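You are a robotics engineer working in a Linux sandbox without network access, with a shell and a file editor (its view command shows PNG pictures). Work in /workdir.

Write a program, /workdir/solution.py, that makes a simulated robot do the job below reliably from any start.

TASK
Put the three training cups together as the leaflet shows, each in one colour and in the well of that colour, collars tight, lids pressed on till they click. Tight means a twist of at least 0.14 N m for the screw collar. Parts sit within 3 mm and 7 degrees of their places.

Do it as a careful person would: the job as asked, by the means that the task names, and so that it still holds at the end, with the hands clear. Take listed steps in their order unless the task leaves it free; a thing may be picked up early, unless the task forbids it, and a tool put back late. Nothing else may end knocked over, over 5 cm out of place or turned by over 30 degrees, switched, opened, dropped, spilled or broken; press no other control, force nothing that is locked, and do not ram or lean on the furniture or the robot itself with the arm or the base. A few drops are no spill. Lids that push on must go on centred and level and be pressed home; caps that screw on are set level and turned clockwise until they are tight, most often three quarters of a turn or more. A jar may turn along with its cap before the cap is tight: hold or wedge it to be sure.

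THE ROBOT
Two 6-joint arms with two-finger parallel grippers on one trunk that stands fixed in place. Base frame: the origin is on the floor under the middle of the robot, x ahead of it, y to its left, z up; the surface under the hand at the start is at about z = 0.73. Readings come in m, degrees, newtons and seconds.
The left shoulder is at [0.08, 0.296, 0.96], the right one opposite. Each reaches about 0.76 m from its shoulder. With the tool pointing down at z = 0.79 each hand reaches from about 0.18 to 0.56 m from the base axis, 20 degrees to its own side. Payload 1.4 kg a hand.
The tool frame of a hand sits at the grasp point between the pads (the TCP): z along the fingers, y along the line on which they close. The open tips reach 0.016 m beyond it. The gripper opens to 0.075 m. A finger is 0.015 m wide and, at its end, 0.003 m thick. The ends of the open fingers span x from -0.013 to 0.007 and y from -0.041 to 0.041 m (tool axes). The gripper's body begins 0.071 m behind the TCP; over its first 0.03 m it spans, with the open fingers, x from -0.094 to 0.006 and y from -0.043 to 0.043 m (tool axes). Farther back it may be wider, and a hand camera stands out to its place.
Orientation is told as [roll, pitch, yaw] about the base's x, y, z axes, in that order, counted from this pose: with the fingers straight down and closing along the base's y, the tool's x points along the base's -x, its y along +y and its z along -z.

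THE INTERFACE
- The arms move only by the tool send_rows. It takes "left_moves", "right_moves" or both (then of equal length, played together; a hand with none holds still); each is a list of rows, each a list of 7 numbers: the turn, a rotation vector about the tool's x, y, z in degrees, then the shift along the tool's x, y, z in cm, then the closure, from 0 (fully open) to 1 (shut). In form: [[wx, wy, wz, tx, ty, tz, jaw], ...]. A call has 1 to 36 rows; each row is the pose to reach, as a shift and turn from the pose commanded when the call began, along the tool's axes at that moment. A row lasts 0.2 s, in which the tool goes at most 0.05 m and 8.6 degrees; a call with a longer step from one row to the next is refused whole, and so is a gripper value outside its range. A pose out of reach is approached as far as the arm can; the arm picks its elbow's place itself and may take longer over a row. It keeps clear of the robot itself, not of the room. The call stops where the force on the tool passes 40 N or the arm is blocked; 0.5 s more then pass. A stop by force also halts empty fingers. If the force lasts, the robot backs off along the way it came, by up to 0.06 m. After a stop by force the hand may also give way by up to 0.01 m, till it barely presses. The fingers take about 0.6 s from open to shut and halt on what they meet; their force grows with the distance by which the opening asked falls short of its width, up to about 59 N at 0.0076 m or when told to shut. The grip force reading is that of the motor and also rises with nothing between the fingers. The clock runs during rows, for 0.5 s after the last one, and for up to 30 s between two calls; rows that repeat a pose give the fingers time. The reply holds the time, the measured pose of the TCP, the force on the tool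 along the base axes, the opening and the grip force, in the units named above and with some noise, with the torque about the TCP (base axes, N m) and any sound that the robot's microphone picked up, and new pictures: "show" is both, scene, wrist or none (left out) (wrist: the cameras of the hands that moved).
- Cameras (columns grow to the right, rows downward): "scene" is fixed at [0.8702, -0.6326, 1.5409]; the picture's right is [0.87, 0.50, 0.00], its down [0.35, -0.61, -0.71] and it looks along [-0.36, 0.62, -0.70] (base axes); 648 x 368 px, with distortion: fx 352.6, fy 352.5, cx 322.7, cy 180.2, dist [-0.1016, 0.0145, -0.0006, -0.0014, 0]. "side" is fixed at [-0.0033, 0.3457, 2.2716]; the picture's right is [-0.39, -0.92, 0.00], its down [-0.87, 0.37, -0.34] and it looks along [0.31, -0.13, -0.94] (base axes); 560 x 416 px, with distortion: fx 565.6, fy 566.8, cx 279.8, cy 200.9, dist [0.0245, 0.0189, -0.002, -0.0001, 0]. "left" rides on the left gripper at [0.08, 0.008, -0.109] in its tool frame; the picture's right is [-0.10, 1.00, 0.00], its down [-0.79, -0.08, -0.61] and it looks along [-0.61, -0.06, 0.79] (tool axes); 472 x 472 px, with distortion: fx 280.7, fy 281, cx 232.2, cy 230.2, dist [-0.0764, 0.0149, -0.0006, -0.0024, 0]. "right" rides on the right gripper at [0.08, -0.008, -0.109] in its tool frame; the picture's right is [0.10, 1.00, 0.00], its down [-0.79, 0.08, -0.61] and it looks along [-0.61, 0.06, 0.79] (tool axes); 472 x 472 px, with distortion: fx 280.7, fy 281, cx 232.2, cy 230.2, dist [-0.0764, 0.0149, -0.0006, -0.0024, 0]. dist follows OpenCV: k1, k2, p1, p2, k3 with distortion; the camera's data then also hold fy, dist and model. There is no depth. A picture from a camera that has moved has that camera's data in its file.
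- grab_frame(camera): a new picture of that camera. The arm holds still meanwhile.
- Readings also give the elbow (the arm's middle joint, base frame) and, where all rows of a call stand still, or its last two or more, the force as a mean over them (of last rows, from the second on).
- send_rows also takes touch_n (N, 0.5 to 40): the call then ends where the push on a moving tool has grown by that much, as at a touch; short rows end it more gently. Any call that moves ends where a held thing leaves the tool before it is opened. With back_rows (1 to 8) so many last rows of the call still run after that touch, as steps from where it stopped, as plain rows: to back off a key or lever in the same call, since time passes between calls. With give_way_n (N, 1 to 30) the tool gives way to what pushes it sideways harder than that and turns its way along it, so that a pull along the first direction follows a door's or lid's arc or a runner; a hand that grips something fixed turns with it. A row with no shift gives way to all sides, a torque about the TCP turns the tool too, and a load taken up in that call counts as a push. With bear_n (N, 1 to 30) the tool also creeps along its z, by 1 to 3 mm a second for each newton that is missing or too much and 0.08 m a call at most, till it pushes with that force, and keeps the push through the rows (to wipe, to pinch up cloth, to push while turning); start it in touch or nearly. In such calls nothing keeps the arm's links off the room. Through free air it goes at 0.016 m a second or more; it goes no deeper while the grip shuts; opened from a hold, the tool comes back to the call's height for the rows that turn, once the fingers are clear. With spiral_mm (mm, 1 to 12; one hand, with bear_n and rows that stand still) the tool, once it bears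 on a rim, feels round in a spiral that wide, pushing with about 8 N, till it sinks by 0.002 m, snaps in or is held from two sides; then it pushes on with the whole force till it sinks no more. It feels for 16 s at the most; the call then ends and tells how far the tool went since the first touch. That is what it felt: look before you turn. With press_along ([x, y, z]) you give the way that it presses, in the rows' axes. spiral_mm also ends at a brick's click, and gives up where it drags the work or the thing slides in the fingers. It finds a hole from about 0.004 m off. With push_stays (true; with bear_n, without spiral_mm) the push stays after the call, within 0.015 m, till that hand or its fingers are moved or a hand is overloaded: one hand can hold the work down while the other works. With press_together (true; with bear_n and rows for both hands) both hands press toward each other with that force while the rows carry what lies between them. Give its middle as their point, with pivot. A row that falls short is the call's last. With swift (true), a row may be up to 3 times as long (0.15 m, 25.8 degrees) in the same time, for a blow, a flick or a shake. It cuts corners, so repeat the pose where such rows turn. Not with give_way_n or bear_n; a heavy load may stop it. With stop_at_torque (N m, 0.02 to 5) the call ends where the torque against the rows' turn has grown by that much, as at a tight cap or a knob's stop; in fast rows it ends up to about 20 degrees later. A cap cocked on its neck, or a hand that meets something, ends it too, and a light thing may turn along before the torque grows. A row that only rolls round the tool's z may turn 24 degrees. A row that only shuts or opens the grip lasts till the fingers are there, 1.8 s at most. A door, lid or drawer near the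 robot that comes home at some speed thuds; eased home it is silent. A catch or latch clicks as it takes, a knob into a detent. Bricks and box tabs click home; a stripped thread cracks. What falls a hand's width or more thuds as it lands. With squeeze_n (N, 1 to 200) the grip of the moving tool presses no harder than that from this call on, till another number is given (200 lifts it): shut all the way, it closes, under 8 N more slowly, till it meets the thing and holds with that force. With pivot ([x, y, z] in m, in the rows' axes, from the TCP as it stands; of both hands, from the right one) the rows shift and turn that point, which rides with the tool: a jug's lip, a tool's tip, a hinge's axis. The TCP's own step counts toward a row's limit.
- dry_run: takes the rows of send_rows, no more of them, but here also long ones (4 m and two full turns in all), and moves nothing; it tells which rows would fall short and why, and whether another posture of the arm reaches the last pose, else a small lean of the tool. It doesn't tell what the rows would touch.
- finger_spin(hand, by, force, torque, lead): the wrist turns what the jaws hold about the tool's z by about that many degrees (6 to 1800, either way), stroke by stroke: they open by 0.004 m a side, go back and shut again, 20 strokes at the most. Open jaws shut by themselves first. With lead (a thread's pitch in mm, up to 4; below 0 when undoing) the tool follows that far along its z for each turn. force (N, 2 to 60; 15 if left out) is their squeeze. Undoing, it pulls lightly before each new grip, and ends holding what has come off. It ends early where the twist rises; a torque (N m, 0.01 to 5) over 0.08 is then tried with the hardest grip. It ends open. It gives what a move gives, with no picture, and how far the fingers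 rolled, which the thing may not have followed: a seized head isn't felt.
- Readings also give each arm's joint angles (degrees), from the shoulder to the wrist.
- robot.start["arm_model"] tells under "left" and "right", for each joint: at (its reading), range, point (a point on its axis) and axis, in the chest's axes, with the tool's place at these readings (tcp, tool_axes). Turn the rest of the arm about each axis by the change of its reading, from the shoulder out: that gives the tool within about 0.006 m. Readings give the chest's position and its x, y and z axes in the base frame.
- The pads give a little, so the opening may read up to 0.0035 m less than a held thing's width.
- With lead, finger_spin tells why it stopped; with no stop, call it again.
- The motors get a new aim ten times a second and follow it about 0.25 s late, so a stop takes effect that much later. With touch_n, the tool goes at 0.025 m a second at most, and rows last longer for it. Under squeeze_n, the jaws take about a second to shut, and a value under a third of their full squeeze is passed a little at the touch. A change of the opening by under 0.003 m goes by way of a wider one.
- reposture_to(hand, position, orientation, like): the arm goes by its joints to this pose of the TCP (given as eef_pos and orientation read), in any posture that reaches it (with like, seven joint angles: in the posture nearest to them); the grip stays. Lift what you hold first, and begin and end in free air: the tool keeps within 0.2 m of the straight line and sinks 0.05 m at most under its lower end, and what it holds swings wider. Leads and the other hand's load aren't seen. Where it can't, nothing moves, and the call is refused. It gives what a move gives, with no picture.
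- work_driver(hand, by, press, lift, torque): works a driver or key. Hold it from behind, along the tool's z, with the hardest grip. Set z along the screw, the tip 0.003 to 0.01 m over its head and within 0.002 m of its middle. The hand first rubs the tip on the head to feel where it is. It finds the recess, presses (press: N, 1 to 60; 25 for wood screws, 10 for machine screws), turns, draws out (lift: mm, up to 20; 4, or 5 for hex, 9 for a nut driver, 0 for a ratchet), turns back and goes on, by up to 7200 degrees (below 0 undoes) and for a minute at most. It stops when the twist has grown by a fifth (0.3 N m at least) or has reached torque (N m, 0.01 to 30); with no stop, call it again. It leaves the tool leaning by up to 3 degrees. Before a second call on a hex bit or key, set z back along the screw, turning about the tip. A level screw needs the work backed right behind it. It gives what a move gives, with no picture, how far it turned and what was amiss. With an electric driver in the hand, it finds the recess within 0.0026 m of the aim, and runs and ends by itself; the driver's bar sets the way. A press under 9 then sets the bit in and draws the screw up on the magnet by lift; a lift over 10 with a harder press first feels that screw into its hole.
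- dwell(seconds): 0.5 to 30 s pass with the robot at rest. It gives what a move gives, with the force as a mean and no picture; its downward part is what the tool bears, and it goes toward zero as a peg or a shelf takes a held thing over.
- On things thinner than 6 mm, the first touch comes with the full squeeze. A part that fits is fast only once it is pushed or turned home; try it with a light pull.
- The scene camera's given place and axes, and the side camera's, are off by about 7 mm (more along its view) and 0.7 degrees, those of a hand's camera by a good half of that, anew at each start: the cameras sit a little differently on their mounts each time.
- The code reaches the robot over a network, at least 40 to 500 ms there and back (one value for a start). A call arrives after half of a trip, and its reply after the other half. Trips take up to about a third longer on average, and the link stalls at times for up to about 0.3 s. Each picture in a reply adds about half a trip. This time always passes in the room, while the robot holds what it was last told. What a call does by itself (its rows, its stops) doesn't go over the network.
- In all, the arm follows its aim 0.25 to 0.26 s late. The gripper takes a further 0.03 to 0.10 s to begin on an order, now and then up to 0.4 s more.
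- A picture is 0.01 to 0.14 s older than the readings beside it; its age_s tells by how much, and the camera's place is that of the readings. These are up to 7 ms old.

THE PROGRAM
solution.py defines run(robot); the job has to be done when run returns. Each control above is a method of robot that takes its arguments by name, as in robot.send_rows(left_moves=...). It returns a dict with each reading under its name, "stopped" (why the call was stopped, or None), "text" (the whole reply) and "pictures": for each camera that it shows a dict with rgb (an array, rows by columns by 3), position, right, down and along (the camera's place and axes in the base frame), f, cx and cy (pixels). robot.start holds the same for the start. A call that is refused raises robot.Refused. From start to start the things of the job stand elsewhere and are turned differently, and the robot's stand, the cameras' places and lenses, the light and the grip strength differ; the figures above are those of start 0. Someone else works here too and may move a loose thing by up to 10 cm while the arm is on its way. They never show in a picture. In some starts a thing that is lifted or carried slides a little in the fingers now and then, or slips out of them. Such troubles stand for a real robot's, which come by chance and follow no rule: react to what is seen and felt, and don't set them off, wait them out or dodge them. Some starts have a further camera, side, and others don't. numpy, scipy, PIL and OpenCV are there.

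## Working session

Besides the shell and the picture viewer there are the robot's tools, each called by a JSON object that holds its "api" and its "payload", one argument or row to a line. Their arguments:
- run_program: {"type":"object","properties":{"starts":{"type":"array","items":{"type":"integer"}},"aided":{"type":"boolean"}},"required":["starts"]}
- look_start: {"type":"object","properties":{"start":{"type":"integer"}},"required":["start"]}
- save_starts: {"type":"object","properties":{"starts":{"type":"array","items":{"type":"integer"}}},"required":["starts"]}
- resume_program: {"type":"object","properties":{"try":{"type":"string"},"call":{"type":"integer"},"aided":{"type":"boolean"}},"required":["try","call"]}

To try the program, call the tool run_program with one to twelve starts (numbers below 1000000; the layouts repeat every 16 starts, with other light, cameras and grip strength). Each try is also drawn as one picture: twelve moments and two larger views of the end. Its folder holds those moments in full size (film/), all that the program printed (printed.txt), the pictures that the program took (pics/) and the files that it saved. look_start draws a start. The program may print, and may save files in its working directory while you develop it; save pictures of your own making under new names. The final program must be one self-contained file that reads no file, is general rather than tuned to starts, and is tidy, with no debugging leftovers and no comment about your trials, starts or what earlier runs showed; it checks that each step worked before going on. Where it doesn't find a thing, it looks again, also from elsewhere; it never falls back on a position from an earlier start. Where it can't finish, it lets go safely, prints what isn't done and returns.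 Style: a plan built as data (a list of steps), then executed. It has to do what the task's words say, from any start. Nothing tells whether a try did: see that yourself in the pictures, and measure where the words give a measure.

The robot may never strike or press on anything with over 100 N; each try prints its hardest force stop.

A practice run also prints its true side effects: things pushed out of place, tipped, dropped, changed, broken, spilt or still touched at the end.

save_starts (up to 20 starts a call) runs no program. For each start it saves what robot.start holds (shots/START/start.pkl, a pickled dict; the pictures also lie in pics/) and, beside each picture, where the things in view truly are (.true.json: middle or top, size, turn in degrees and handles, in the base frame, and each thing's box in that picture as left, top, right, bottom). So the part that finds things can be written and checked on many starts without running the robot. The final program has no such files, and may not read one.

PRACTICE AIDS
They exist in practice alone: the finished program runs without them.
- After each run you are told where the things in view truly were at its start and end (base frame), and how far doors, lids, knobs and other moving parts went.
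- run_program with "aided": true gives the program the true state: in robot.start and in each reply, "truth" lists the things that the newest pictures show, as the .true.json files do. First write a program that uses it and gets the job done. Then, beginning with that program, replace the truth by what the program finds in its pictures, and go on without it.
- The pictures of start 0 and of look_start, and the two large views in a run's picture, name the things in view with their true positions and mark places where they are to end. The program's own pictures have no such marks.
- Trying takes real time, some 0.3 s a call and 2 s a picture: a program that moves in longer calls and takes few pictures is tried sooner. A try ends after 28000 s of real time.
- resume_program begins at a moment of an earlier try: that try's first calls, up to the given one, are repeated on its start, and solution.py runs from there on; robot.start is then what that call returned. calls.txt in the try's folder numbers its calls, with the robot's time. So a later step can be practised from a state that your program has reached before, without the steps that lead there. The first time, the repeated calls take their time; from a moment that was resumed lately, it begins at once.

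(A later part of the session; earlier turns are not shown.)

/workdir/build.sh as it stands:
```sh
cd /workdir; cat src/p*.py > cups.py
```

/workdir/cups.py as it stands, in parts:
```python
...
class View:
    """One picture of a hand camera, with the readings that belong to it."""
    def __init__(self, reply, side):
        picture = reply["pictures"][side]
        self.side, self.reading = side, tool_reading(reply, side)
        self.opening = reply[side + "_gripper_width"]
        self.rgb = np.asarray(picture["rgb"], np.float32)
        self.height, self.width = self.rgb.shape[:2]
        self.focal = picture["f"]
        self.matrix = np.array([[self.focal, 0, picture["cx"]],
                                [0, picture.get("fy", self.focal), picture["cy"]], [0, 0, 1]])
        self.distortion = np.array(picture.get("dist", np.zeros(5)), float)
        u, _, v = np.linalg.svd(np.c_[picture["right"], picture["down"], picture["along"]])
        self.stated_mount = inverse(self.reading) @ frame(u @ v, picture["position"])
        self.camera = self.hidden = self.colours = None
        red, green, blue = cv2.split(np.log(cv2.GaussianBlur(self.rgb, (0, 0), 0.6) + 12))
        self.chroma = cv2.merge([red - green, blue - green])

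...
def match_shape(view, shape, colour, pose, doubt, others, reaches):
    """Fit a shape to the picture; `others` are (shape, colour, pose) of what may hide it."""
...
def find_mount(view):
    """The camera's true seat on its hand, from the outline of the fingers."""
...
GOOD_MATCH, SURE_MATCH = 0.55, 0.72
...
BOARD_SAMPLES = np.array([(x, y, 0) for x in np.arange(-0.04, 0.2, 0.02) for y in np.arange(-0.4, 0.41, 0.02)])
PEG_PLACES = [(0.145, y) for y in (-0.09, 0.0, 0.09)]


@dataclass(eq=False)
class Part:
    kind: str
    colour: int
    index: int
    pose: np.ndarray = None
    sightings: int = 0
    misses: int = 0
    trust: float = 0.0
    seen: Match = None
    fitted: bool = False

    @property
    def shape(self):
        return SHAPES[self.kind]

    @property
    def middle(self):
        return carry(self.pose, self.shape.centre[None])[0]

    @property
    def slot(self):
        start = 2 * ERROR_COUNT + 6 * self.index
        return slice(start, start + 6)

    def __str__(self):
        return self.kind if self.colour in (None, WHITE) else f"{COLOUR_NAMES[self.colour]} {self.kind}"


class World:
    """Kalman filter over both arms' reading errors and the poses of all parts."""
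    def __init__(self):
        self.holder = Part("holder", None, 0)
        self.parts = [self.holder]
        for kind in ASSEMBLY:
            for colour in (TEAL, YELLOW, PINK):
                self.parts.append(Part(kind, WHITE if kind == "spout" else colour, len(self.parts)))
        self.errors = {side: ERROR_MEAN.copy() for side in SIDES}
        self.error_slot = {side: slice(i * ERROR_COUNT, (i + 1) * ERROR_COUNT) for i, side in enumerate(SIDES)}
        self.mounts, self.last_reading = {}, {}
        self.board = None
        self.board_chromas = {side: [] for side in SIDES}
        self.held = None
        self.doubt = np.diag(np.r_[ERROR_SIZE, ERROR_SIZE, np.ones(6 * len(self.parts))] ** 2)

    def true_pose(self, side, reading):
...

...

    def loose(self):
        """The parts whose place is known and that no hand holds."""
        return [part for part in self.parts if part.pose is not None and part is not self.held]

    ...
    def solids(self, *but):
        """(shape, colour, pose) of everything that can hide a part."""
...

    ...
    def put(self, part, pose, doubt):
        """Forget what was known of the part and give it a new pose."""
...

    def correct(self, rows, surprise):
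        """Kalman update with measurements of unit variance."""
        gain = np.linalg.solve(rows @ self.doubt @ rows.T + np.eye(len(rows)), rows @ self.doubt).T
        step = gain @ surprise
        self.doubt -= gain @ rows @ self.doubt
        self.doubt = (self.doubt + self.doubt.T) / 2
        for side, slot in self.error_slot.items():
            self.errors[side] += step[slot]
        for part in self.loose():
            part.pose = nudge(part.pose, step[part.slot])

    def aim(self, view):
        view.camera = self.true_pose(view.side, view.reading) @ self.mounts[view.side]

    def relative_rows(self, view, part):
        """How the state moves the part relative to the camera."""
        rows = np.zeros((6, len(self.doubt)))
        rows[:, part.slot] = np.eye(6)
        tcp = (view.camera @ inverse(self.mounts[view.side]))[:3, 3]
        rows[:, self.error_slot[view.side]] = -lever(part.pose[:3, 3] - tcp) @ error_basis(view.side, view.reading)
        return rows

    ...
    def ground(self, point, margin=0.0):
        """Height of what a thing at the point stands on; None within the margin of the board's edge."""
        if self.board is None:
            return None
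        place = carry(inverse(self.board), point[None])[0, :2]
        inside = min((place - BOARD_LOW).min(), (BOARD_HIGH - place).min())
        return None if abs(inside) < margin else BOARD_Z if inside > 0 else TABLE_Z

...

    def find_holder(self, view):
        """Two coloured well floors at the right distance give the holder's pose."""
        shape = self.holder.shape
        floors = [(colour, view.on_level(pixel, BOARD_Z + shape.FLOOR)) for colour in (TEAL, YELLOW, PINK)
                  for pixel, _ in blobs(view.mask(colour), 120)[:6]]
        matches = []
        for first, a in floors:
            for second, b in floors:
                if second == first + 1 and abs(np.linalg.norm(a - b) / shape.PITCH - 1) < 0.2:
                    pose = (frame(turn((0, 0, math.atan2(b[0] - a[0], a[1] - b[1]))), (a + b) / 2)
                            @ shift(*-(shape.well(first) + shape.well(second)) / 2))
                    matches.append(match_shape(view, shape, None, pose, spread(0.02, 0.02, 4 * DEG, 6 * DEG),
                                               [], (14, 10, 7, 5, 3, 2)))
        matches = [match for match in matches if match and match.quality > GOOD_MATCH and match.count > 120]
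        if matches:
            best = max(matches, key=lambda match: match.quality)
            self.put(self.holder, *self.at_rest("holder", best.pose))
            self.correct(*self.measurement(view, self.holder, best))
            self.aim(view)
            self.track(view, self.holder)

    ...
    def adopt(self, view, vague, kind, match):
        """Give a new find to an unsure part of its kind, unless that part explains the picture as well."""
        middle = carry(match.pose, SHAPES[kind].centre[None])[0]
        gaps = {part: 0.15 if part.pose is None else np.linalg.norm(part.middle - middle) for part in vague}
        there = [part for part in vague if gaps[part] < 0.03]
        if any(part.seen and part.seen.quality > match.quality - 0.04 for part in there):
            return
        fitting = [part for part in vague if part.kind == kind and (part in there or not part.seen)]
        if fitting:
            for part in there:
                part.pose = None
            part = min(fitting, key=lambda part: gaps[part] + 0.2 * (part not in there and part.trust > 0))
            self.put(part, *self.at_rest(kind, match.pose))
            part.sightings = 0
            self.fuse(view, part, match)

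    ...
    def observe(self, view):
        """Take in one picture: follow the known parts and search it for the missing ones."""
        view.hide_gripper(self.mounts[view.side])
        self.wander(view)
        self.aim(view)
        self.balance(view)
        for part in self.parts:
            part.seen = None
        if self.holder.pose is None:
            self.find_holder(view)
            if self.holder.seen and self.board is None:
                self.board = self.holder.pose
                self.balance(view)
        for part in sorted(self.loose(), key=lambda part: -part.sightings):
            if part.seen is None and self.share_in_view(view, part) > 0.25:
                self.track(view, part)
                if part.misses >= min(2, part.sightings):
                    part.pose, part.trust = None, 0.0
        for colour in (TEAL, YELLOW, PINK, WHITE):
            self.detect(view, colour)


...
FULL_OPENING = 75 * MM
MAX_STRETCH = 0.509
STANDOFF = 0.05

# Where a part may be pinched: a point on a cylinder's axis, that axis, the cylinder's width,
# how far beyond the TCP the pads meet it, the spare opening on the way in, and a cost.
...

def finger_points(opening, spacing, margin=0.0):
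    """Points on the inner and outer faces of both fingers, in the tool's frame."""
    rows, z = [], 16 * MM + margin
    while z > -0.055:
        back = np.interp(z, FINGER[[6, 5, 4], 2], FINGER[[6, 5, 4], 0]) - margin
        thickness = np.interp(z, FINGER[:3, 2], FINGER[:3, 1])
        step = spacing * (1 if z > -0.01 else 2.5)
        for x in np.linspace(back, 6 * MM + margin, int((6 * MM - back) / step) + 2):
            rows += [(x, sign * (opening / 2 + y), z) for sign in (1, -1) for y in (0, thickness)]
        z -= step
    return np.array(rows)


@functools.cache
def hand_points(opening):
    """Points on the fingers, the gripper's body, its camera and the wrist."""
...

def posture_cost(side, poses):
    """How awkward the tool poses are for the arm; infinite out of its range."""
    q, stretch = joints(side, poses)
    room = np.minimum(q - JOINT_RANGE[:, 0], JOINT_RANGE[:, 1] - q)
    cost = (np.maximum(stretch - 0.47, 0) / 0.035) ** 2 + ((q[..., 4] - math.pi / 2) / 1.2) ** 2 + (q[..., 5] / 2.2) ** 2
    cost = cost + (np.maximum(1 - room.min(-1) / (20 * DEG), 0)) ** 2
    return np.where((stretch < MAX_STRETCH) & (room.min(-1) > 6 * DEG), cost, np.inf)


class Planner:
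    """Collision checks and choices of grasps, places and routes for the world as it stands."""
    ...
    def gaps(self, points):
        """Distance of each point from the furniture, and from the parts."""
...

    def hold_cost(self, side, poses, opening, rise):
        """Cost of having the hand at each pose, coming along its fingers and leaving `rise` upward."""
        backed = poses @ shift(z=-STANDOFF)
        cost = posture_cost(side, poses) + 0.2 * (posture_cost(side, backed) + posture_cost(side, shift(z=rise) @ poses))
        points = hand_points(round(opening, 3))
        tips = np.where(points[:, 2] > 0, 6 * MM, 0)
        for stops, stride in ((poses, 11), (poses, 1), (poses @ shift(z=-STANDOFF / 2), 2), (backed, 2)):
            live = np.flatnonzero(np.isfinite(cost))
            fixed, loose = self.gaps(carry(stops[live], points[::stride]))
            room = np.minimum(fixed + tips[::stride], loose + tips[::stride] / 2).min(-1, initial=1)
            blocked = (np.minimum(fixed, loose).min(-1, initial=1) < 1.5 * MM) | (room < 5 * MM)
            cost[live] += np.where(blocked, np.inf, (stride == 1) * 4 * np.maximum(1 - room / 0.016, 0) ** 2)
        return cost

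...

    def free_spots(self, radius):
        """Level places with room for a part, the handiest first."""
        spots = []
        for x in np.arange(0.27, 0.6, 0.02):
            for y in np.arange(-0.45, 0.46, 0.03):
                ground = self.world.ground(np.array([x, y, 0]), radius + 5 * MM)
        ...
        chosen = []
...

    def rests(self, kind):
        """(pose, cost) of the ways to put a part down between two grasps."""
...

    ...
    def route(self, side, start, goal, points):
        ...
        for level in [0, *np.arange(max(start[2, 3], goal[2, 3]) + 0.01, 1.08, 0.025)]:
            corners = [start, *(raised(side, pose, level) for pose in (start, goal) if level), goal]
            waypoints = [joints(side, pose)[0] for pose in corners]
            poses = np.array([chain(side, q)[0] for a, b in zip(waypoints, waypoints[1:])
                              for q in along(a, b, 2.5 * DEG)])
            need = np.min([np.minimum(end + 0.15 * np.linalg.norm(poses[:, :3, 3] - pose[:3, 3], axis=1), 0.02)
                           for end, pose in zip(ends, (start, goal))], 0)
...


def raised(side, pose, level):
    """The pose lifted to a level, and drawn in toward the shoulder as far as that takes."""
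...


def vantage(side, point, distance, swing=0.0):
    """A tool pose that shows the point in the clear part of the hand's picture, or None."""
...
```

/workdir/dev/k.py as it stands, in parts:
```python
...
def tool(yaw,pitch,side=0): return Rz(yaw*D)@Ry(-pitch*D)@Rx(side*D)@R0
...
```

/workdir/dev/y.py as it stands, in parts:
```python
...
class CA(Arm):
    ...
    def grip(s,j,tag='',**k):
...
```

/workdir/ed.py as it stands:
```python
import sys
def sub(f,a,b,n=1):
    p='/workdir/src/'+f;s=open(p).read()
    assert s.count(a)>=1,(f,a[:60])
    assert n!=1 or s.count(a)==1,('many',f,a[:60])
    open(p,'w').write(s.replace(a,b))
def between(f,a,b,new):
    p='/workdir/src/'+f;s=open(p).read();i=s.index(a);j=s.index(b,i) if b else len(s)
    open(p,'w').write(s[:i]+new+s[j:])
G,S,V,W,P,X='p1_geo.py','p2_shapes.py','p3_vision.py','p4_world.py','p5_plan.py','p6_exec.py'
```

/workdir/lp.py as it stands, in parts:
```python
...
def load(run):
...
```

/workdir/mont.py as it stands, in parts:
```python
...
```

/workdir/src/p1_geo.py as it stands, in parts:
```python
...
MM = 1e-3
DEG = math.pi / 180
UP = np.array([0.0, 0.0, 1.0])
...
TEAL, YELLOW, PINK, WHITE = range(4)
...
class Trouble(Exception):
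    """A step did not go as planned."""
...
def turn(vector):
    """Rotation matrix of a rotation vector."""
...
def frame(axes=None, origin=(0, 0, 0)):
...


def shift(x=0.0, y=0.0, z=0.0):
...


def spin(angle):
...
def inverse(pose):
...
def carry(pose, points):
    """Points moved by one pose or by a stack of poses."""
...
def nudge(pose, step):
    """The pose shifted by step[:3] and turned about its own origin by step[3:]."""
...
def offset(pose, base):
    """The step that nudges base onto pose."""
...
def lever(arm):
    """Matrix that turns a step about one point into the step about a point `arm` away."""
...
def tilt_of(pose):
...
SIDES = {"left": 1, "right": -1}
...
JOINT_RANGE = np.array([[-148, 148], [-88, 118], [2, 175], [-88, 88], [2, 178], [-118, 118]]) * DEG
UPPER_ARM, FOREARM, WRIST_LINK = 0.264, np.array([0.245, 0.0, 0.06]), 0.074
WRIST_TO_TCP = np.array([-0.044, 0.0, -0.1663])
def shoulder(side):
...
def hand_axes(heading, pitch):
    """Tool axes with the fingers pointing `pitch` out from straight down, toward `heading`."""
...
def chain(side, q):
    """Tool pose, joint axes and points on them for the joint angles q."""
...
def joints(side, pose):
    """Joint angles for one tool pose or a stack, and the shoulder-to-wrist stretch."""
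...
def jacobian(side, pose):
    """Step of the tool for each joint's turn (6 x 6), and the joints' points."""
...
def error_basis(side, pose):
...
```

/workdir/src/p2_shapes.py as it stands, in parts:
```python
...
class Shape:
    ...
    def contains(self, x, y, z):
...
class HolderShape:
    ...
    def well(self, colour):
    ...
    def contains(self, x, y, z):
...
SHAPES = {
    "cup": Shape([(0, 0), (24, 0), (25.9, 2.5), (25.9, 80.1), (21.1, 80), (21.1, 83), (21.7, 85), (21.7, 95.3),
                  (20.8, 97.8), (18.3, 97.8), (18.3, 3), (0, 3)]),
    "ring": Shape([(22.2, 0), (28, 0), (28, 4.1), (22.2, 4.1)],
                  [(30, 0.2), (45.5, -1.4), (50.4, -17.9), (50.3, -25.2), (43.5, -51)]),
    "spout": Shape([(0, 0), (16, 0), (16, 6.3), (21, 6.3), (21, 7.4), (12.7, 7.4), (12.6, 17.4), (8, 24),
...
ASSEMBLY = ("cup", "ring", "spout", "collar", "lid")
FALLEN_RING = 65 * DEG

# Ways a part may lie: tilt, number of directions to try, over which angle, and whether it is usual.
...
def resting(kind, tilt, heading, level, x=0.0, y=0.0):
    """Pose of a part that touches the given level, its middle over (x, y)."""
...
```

```bash
cd /workdir && cp -r src lab/src_v1 && python3 - <<'E'
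from ed import *
# ---------------- world
sub(W,'''PEG_PLACES = [(0.145, y) for y in (-0.09, 0.0, 0.09)]
''','''PEG_PLACES = [(0.145, y) for y in (-0.09, 0.0, 0.09)]

# How a hand holds a part: the part's pose in the tool's frame and the axis it may swivel round.
Hold = namedtuple("Hold", "side grip swivel")
''')
sub(W,'''    pose: np.ndarray = None
    sightings''','''    pose: np.ndarray = None
    last_place: np.ndarray = None
    sightings''')
sub(W,'''        self.held = None
        self.doubt = np''','''        self.held = self.hold = self.grip = None
        self.doubt = np''')
sub(W,'''    def loose(self):''','''    def nominal(self, side, poses):
        """True tool poses as an arm without errors in its stand and its tool's seat would have them."""
        errors, base = self.errors[side], shift(*shoulder(side))
        return base @ inverse(nudge(base, errors[16:22])) @ poses @ inverse(nudge(np.eye(4), errors[:6]))

    def loose(self):''')
sub(W,'''    def correct(self, rows''','''    def attach(self, part, base, pose, doubt):
        """Give the part a pose that is known relative to another part."""
        self.put(part, pose, doubt)
        link = lever(pose[:3, 3] - base.pose[:3, 3])
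        self.doubt[part.slot, :] += link @ self.doubt[base.slot, :]
        self.doubt[:, part.slot] += self.doubt[:, base.slot] @ link.T

    def lose(self, part):
        if part.pose is not None:
            part.last_place = part.middle
        part.pose, part.trust, part.fitted = None, 0.0, False
        if part is self.held:
            self.held = None

    def take(self, part, hold):
        self.held, self.hold, self.grip, part.fitted = part, hold, hold.grip, False

    def correct(self, rows''')
sub(W,'''        view.camera = self.true_pose(view.side, view.reading) @ self.mounts[view.side]
''','''        view.tool = self.true_pose(view.side, view.reading)
        view.camera = view.tool @ self.mounts[view.side]
        if self.held and self.hold.side == view.side:
            self.held.pose = view.tool @ self.grip
''')
sub(W,'''        tcp = (view.camera @ inverse(self.mounts[view.side]))[:3, 3]
        rows[:, self.error_slot[view.side]] = -lever(part.pose[:3, 3] - tcp) @ error_basis(view.side, view.reading)
''','''        arm = part.pose[:3, 3] - view.tool[:3, 3]
        rows[:, self.error_slot[view.side]] = -lever(arm) @ error_basis(view.side, view.reading)
''')
sub(V,"self.camera = self.hidden = self.colours = None","self.tool = self.camera = self.hidden = self.colours = None")
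sub(W,'''        place = carry(inverse(self.board), point[None])[0, :2]
''','''        if self.holder.pose is not None and any(np.linalg.norm((point - self.well(colour)[:3, 3])[:2]) < 0.012
                                                for colour in (TEAL, YELLOW, PINK)):
            return None
        place = carry(inverse(self.board), point[None])[0, :2]
''')
sub(W,'''"""Height of what a thing at the point stands on; None within the margin of the board's edge."""''','''"""Height of what a thing at the point stands on; None in a well or near the board's edge."""''')
sub(W,'''    def find_holder(self, view):''','''    def follow_held(self, view):
        """Measure how the held part sits in the fingers; it may have slid between them."""
        part, hold = self.held, self.hold

        def attempt(grip, slide, reaches):
            doubt = np.diag([slide, 0.4 * MM, slide, DEG, 30 * slide, DEG]) ** 2
            doubt[3:, 3:] += np.outer(hold.swivel, hold.swivel) * (50 * slide) ** 2
            about = np.kron(np.eye(2), view.tool[:3, :3]) @ lever(grip[:3, 3] - (0, 0, 7 * MM))
            match = match_shape(view, part.shape, part.colour, view.tool @ grip, about @ doubt @ about.T,
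                                self.solids(part), reaches)
            return match if match and match.count > 25 else None

        match = attempt(hold.grip, 2 * MM, (8, 6, 4, 3, 2))
        if match is None or match.quality < SURE_MATCH:
            for drop in (0, 8 * MM):
                wider = attempt(shift(*-drop * view.tool[2, :3]) @ hold.grip, 8 * MM, (24, 16, 10, 6, 4, 3, 2))
                if wider and wider.quality > max(match.quality + 0.05 if match else 0, GOOD_MATCH):
                    match, self.hold = wider, hold._replace(grip=inverse(view.tool) @ wider.pose)
        if match and match.quality > GOOD_MATCH - 0.1:
            part.pose, part.seen, self.grip = match.pose, match, inverse(view.tool) @ match.pose

    def find_holder(self, view):''')
sub(W,'''        if self.holder.pose is None:
            self.find_holder(view)''','''        if self.held:
            self.follow_held(view)
        if self.holder.pose is None:
            self.find_holder(view)''')
sub(W,'''                if part.misses >= min(2, part.sightings):
                    part.pose, part.trust = None, 0.0
''','''                if part.misses >= np.clip(part.sightings, 1, 2) and not part.fitted:
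                    self.lose(part)
''')
sub(W,'''            for part in there:
                part.pose = None
''','''            for part in there:
                self.lose(part)
''')

# ---------------- planner
between(P,'# Where a part may be pinched','def finger_points','''# Where a part may be pinched: a point on a cylinder's axis, that axis, the directions round it,
# the cylinder's width, how far beyond the TCP the pads meet it, the spare opening, and a cost.
Pinch = namedtuple("Pinch", "centre axis headings width pad spare cost")
PINCHES = {
    "cup": [Pinch((0, 0, 64), UP, [0], 52, 4, 23, 0)],
    "ring": [Pinch((0, 0, 2), UP, range(0, 180, 15), 56, 6, 19, 0),
             Pinch((0, 50.3, -21.5), UP, range(0, 360, 15), 8, 8, 16, 1.5),
             Pinch((0, 47.6, -35.5), (0, 0.25, 0.97), range(0, 360, 15), 8, 8, 16, 1.5),
             Pinch((25, 0, 2), (0, 1, 0), [0, 180], 4, 6, 20, 1.5)],
    "spout": [Pinch((0, 0, 32), UP, [0], 15.5, 9, 26, 0)],
    "collar": [Pinch((0, 0, 13), UP, [0], 52.5, 9, 22, 0), Pinch((0, 0, 15.5), UP, [0], 52.5, 9, 14, 0.6)],
    "lid": [Pinch((0, 0, 16), UP, [0], 50, 9, 25, 0), Pinch((0, 0, 21), UP, [0], 50, 9, 16, 0.5)],
}
Grasp = namedtuple("Grasp", "pose swivel width opening cost")
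Transfer = namedtuple("Transfer", "side grasp place cost")


''')
between(P,'@functools.cache\ndef grasps','def posture_cost','''def pinch_pose(seat, heading, pitch, pad):
    return seat @ frame(hand_axes(heading, pitch)) @ shift(1.5 * MM, 0, -pad)


@functools.cache
def symmetries(kind):
    """Turns that leave a part as it was."""
    return np.array([spin(angle * DEG) for angle in range(0, 360, 180 if kind == "ring" else 15)])


@functools.cache
def grasps(kind):
    """All ways to hold a kind of part, as one Grasp of arrays."""
    rows = []
    for pinch in PINCHES[kind]:
        seat = frame(turn((-math.atan2(pinch.axis[1], pinch.axis[2]), 0, 0)), np.array(pinch.centre) * MM)
        width, opening = pinch.width * MM, (pinch.width + pinch.spare) * MM
        fingers = np.concatenate([finger_points(gap, 3 * MM, MM) for gap in (width + 4 * MM, opening)])
        for pitch in range(-175, 181, 5):
            for heading in pinch.headings:
                pose = pinch_pose(seat, heading * DEG, pitch * DEG, pinch.pad * MM)
                if kind == "ring" and (abs(pitch) > 135 and not pinch.centre[0] or pose[0, 2] * pinch.centre[0] > -5
                                       and pinch.centre[0] or SHAPES[kind].contains(*carry(pose, fingers).T).any()):
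                    continue
                rows.append((pose, pinch.axis @ pose[:3, :3], width, opening,
                             pinch.cost + min(((pitch - 20) / 40) ** 2, 2)))
    return Grasp(*map(np.array, zip(*rows)))


''')
between(P,'    def hold_cost','    def free_spots','''    def posture(self, side, poses):
        return posture_cost(side, self.world.nominal(side, poses))

    def hold_cost(self, side, poses, opening, rise):
        """Cost of having the hand at each pose, coming along its fingers and leaving `rise` upward."""
        backed = poses @ shift(z=-STANDOFF)
        cost = self.posture(side, poses) + 0.2 * (self.posture(side, backed) + self.posture(side, shift(z=rise) @ poses))
        points = hand_points(round(opening, 3))
        tips = np.where(points[:, 2] > 0, 6 * MM, 0)
        for stops, stride in ((poses, 23), (poses, 1), (poses @ shift(z=-STANDOFF / 2), 3), (backed, 3)):
            live = np.isfinite(cost)
            fixed, loose = self.gaps(carry(stops[live], points[::stride]))
            room = np.minimum(fixed + tips[::stride], loose + tips[::stride] / 2).min(-1)
            blocked = (np.minimum(fixed, loose).min(-1) < 1.5 * MM) | (room < 5 * MM)
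            cost[live] += np.where(blocked, np.inf, (stride == 1) * 4 * np.maximum(1 - room / 0.016, 0) ** 2)
        return cost

    def grasp_costs(self, kind, pose, rise, wanted=True, letting_go=False):
        """Costs of the wanted grasps of a part at the pose, by arm, grasp and symmetry."""
        options = grasps(kind)
        openings = options.width + LET_GO if letting_go else options.opening
        costs = np.full((len(SIDES), len(openings), len(symmetries(kind))), np.inf)
        for opening in np.unique(openings):
            some = (openings == opening) & wanted
            poses = pose @ symmetries(kind) @ options.pose[some, None]
            for table, side in zip(costs, SIDES):
                table[some] = self.hold_cost(side, poses, opening, rise) + options.cost[some, None] / 2
        return costs

''')
between(P,'    def rests(self','def raised','''    def rests(self, kind, spot):
        """(pose, cost) of the ways to put a part down at a spot between two grasps."""
        return [(resting(kind, tilt * DEG, 2 * math.pi * i / count, spot[2], *spot[:2]), cost)
                for tilt, count, cost in RESTS[kind] for i in range(count)]

    def transfer(self, part, goals, rise):
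        """The first move of the cheapest way to one of the (pose, cost) goals, by way of rests if need be."""
        kind = part.kind
        taking = self.grasp_costs(kind, part.pose, LIFT)
        start = taking.min(2)
        usable = np.isfinite(start).any(0)

        def tables(places, wanted):
            return [(pose, cost, self.grasp_costs(kind, pose, rise, wanted, True).min(2)) for pose, cost in places]

        def totals(places):
            return np.array([start + table + cost for _, cost, table in places])

        places = tables(goals, usable)
        if usable.any() and totals(places).min() > 6:
            ends, rests = tables(goals, True), []
            useful = usable | np.isfinite([table for _, _, table in ends]).any((0, 1))
            spots = self.free_spots(kind)
            for wanted, spot in [(useful, spot) for spot in spots] + [(True, spot) for spot in spots[:2]]:
                rests += [(pose, cost, self.grasp_costs(kind, pose, LIFT, wanted).min(2))
                          for pose, cost in self.rests(kind, spot)]
                for _ in range(3):
                    onward = np.min([table + cost for _, cost, table in places[len(ends):] + ends], 0)
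                    places = ends + [(pose, cost + (table + onward).min(), table) for pose, cost, table in rests]
                if totals(places).min() < (13 if wanted is useful else np.inf):
                    break
        costs = totals(places)
        if not np.isfinite(costs.min()):
            raise Trouble(f"there is no way to take the {part} from where it lies")
        place, arm, key = np.unravel_index(costs.argmin(), costs.shape)
        grasp = Grasp(*(column[key] for column in grasps(kind)))
        grasp = grasp._replace(pose=symmetries(kind)[taking[arm, key].argmin()] @ grasp.pose)
        return Transfer(list(SIDES)[arm], grasp, places[place][0], costs.min())

    def placing(self, places, opening, rise):
        """Of the (pose, cost) places for the held part, the handiest one as it now sits in the fingers."""
        world = self.world
        poses = np.array([pose @ symmetries(world.held.kind) for pose, _ in places])
        costs = self.hold_cost(world.hold.side, poses @ inverse(world.grip), opening, rise)
        costs += np.array([cost for _, cost in places])[:, None]
        return poses[np.unravel_index(costs.argmin(), costs.shape)] if np.isfinite(costs.min()) else None

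    def stroke(self, seat, length):
        """Arm, pitch, first and last heading of the best clockwise stroke of at most `length` round an upright part."""
        headings, options = np.arange(150, -151, -10) * DEG, []
        for side in SIDES:
            for pitch in np.arange(5, 46, 5) * DEG:
                poses = np.array([pinch_pose(seat, heading, pitch, 9 * MM) for heading in headings])
                costs = self.hold_cost(side, poses, FULL_OPENING, 0)
                costs += 0.5 * self.posture(side, np.array([pressing(side, pose, FIRM_PRESS) for pose in poses]))
                for steps in range(min(length, 50) // 10, length // 10 + 1):
                    worst = np.lib.stride_tricks.sliding_window_view(costs, steps + 1).max(1)
                    first = worst.argmin()
                    options.append((worst[first] - 0.3 * steps + ((pitch - 15 * DEG) / (20 * DEG)) ** 2,
                                    side, pitch, headings[first], headings[first + steps]))
        cost, *best = min(options)
        if not np.isfinite(cost):
            raise Trouble("neither hand can work on this cup")
        return best

    def vantage(self, side, point, distance, swing):
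        """A tool pose that shows the point in the clear part of the hand's picture, or None."""
        bearing = math.atan2(*(point - shoulder(side))[1::-1]) + swing
        for away in distance + np.arange(0, 0.1, 0.03):
            for pitch in np.arange(10, 56, 5) * DEG:
                pose = frame(hand_axes(bearing, pitch), point) @ shift(0.31 * away - 0.08, 0, 0.109 - 0.95 * away)
                if self.posture(side, pose) < 1.5 and self.clearance(pose, hand_points(FULL_OPENING)) > 0.025:
                    return pose
        return None

    def route(self, side, start, goal, points):
        """Closely spaced commands from one to another, as low as keeps the tool's `points` clear."""
        def clearance(commands):
            return self.clearance(np.array([self.world.true_pose(side, pose) for pose in commands]), points)

        ends, best = np.minimum(clearance([start, goal]) - 2 * MM, ROUTE_ROOM), None
        for level in [0, *np.arange(max(start[2, 3], goal[2, 3]) + 0.01, 1.1, 0.025)]:
            corners = [start, *(raised(side, pose, level) for pose in (start, goal) if level), goal]
            path = np.array([start, *joint_path(side, corners[:-1] if level else corners)])
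            if level:
                path = np.array([start, *straight(*corners[:2]), *joint_path(side, corners[1:3]), *straight(*corners[2:])])
            need = np.min([end + 0.15 * np.linalg.norm(path[:, :3, 3] - pose[:3, 3], axis=1)
                           for end, pose in zip(ends, (start, goal))], 0)
            spare = (clearance(path) - np.minimum(need, ROUTE_ROOM)).min()
            if best is None or spare > best[0] + MM:
                best = spare, path
            if spare >= 0:
                break
        return best[1]


def straight(start, goal):
    step = offset(goal, start)
    count = math.ceil(max(np.linalg.norm(step[:3]) / 0.012, np.linalg.norm(step[3:]) / (3 * DEG), 1))
    return [nudge(start, step * (i + 1) / count) for i in range(count)]


def joint_path(side, start, goal):
    first, last = joints(side, start)[0], joints(side, goal)[0]
    count = math.ceil(max(np.linalg.norm(last - first) / (2.5 * DEG), 1))
    return [chain(side, first + (last - first) * (i + 1) / count)[0] for i in range(count)]


def pressing(side, pose, force):
    """The command that makes the soft joints press down with the force while the tool stays at the pose."""
    return chain(side, joints(side, pose)[0] - force * jacobian(side, pose)[0][2] / JOINT_STIFFNESS)[0]


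''')
sub(P,'''            corners = [start, *(raised(side, pose, level) for pose in (start, goal) if level), goal]
            path = np.array([start, *joint_path(side, corners[:-1] if level else corners)])
            if level:
                path = np.array([start, *straight(*corners[:2]), *joint_path(side, corners[1:3]), *straight(*corners[2:])])
''','''            up, down = raised(side, start, level), raised(side, goal, level)
            path = np.array([start, *straight(start, up), *joint_path(side, up, down), *straight(down, goal)])
''')
between(P,'def vantage(side, point, distance, swing=0.0)',None,'')
sub(P,'''    def free_spots(self, radius):
        """Level places with room for a part, the handiest first."""
        spots = []
''','''    def free_spots(self, kind):
        """Level places with room for a part, the handiest first."""
        spots, radius = [], min(SHAPES[kind].radius, 0.06)
''')
sub(P,'''STANDOFF = 0.05
''','''STANDOFF, LIFT, LET_GO, ROUTE_ROOM = 0.05, 0.02, 0.012, 0.02
LIGHT_PRESS, FIRM_PRESS = 11, 28

# Ways to put a part down between two grasps: tilt, number of directions, cost.
RESTS = {
    "cup": ((0, 1, 4), (90, 8, 5)),
    "ring": ((65, 12, 4),),
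    "spout": ((0, 1, 4), (20, 6, 5.5)),
    "collar": ((0, 1, 4), (20, 6, 5.5)),
    "lid": ((0, 1, 4), (20, 6, 5.5)),
}
''')
sub(G,'''UPPER_ARM, FOREARM''','''JOINT_STIFFNESS = np.array([80, 80, 80, 10, 5, 5])
UPPER_ARM, FOREARM''')
sub(S,'FALLEN_RING = 65 * DEG\n','')
sub(P,'''                if kind == "ring" and (abs(pitch) > 135 and not pinch.centre[0] or pose[0, 2] * pinch.centre[0] > -5
                                       and pinch.centre[0] or SHAPES[kind].contains(*carry(pose, fingers).T).any()):
                    continue
''','''                inside_out = pose[0, 2] > -0.2 if pinch.centre[0] else abs(pitch) > 135
                if kind == "ring" and (inside_out or SHAPES[kind].contains(*carry(pose, fingers).T).any()):
                    continue
''')
E
sh build.sh; rm lab/w*.pk; cat > s9.py <<'E'
from s1 import *
def survey(s):
    f=f'lab/w{s}.pk'
    import os
    if os.path.exists(f): return pickle.load(open(f,'rb'))
    L=load('018_start'+s);w=World()
    R=[(i,r,h) for i,(n,k,r) in enumerate(L[:16]) for h in SIDES if h in r.get('pictures',{})]
    for h in SIDES: w.mounts[h],q=find_mount(View(L[0][2],h))
    for i,r,h in R[2:]+R[:2]: w.observe(View(r,h))
    pickle.dump(w,open(f,'wb'));return w
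SEAT={'cup':0,'ring':.080,'spout':.092,'collar':.091,'lid':.1095}
def desc(side,M):
    q,d=joints(side,M);return f'{side[0]} q{np.round(q[3:]/DEG).astype(int)} d{d:.3f} lean{math.acos(-M[2,2])/DEG:.0f}'
def beta(g): return round(math.atan2(-g[2,0],-g[2,2])/DEG)
if __name__=='__main__':
  t0=time.time();print({k:len(grasps(k).cost) for k in ASSEMBLY},len(hand_points(.07)),time.time()-t0)
  for s in sys.argv[1].split(','):
    w=survey(s);print('==',s);T0=time.time()
    for p in w.parts[1:]:
        if p.pose is None: continue
        c=(p.index-1)%3;seat=w.well(c)@shift(z=SEAT[p.kind])
        goals=[(seat@spin(a*DEG),0 if abs(a-90)<20 else 4) for a in range(0,180,15)] if p.kind=='ring' else [(seat,0)]
        for n in range(4):
            t0=time.time()
            try: side,g,place,cost=Planner(w,p).transfer(p,goals,.05)
            except Trouble as e: print('  FAIL',e,np.round(p.pose[:3,3],3),round(tilt_of(p.pose)/DEG));break
            done=any(place is x for x,_ in goals)
            if cost>4 or n: print('  ',p,np.round(p.pose[:3,3],3),'t%.0f'%(tilt_of(p.pose)/DEG),desc(side,p.pose@g.pose),'b%.0f'%(math.acos(-g.pose[2,2])/DEG),'w%.0f'%(g.width*1000),'c%.1f'%cost,'goal' if done else np.round(place[:3,3],2),'%.1fs'%(time.time()-t0))
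            p.pose=place if done or p.kind in('ring','cup') else shift(*place[:2,3],w.ground(place[:3,3]))
            if done: p.pose=seat@spin(math.pi/2);break
    t0=time.time()
    for c in range(3):
        co=w.parts[10+c];o=Planner(w,co,*w.parts[13:]).stroke(w.well(c)@shift(z=.0995),120);print('  stroke',o[0],np.round(np.array(o[1:])/DEG),end='')
    print(' %.1fs total %.0fs'%(time.time()-t0,time.time()-T0))
E
export OMP_NUM_THREADS=1 OPENBLAS_NUM_THREADS=1; (python3 s9.py 17,20,21,23,24 > o1.txt 2>&1 &  python3 s9.py 25,26,28,29,30 > o2.txt 2>&1; wait); cat o1.txt o2.txt
```

```text
{'cup': 72, 'ring': 1713, 'spout': 72, 'collar': 144, 'lid': 144} 300 1.0037810802459717
== 17
   yellow cup [0.375 0.346 0.758] t91 l q[44 90 -9] d0.338 lean15 b105 w52 c9.2 [ 0.29 -0.05  0.76] 1.2s
   yellow cup [ 0.29  -0.049  0.756] t90 r q[ 64  97 -29] d0.459 lean15 b75 w52 c2.1 goal 0.2s
  stroke left [ 10.  40. -80.]  stroke right [ 15.  90. -30.]  stroke right [ 10.  70. -50.] 2.5s total 12s
== 20
   pink ring [0.694 0.088 0.758] t71 l q[ 38  94 -25] d0.517 lean42 b90 w4 c20.7 [0.31 0.28 0.76] 11.5s
   pink ring [0.311 0.281 0.755] t65 r q[ 55 102 101] d0.503 lean16 b55 w8 c9.0 goal 8.0s
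  stroke left [ 10.  50. -70.]  stroke left [ 10.  30. -90.]  stroke right [ 15.  90. -30.] 2.1s total 28s
== 21
  stroke left [ 15.  30. -90.]  stroke right [ 10.  80. -40.]  stroke right [ 10.  70. -50.] 2.1s total 12s
== 23
  stroke left [ 10.  50. -70.]  stroke left [ 10.  30. -90.]  stroke right [ 10.  80. -40.] 2.3s total 9s
== 24
   teal cup [0.376 0.41  0.755] t92 l q[  4  74 -36] d0.230 lean22 b70 w52 c8.5 [ 0.33 -0.23  0.76] 1.0s
   teal cup [ 0.33  -0.229  0.756] t90 r q[ 63 117 -37] d0.407 lean40 b50 w52 c1.0 goal 0.2s
  stroke left [ 10.  50. -70.]  stroke left [ 10.  30. -90.]  stroke right [ 15.  90. -30.] 2.1s total 10s
{'cup': 72, 'ring': 1713, 'spout': 72, 'collar': 144, 'lid': 144} 300 1.0640175342559814
== 25
  stroke left [ 10.  50. -70.]  stroke left [ 10.  50. -70.]  stroke left [ 15.  40. -80.] 2.3s total 13s
== 26
  FAIL there is no way to take the teal ring from where it lies [ 0.658 -0.046  0.767] 64
   pink ring [0.577 0.146 0.767] t65 l q[55 80 32] d0.499 lean15 b60 w8 c12.0 goal 5.4s
  stroke left [ 15.  50. -70.]  stroke left [ 15.  50. -70.]  stroke left [ 25.  30. -80.] 2.0s total 14s
== 28
  FAIL there is no way to take the spout from where it lies [ 0.691 -0.012  0.739] 28
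  stroke left [ 10.  50. -70.]  stroke left [ 15.  30. -90.]  stroke right [ 10.  80. -40.] 2.5s total 11s
== 29
  FAIL there is no way to take the pink ring from where it lies [0.567 0.085 0.767] 64
  stroke left [ 10.  50. -70.]  stroke left [ 10.  30. -90.]  stroke right [ 15.  90. -30.] 2.6s total 11s
== 30
   pink ring [0.73  0.221 0.79 ] t7 l q[21 91 -7] d0.506 lean47 b50 w56 c4.2 goal 0.4s
   teal collar [ 0.734 -0.123  0.741] t25 r q[21 90  8] d0.516 lean51 b75 w52 c5.1 goal 0.1s
  stroke left [ 15.  50. -70.]  stroke left [ 20.  40. -80.]  stroke right [ 25.  70. -10.] 2.2s total 8s
```

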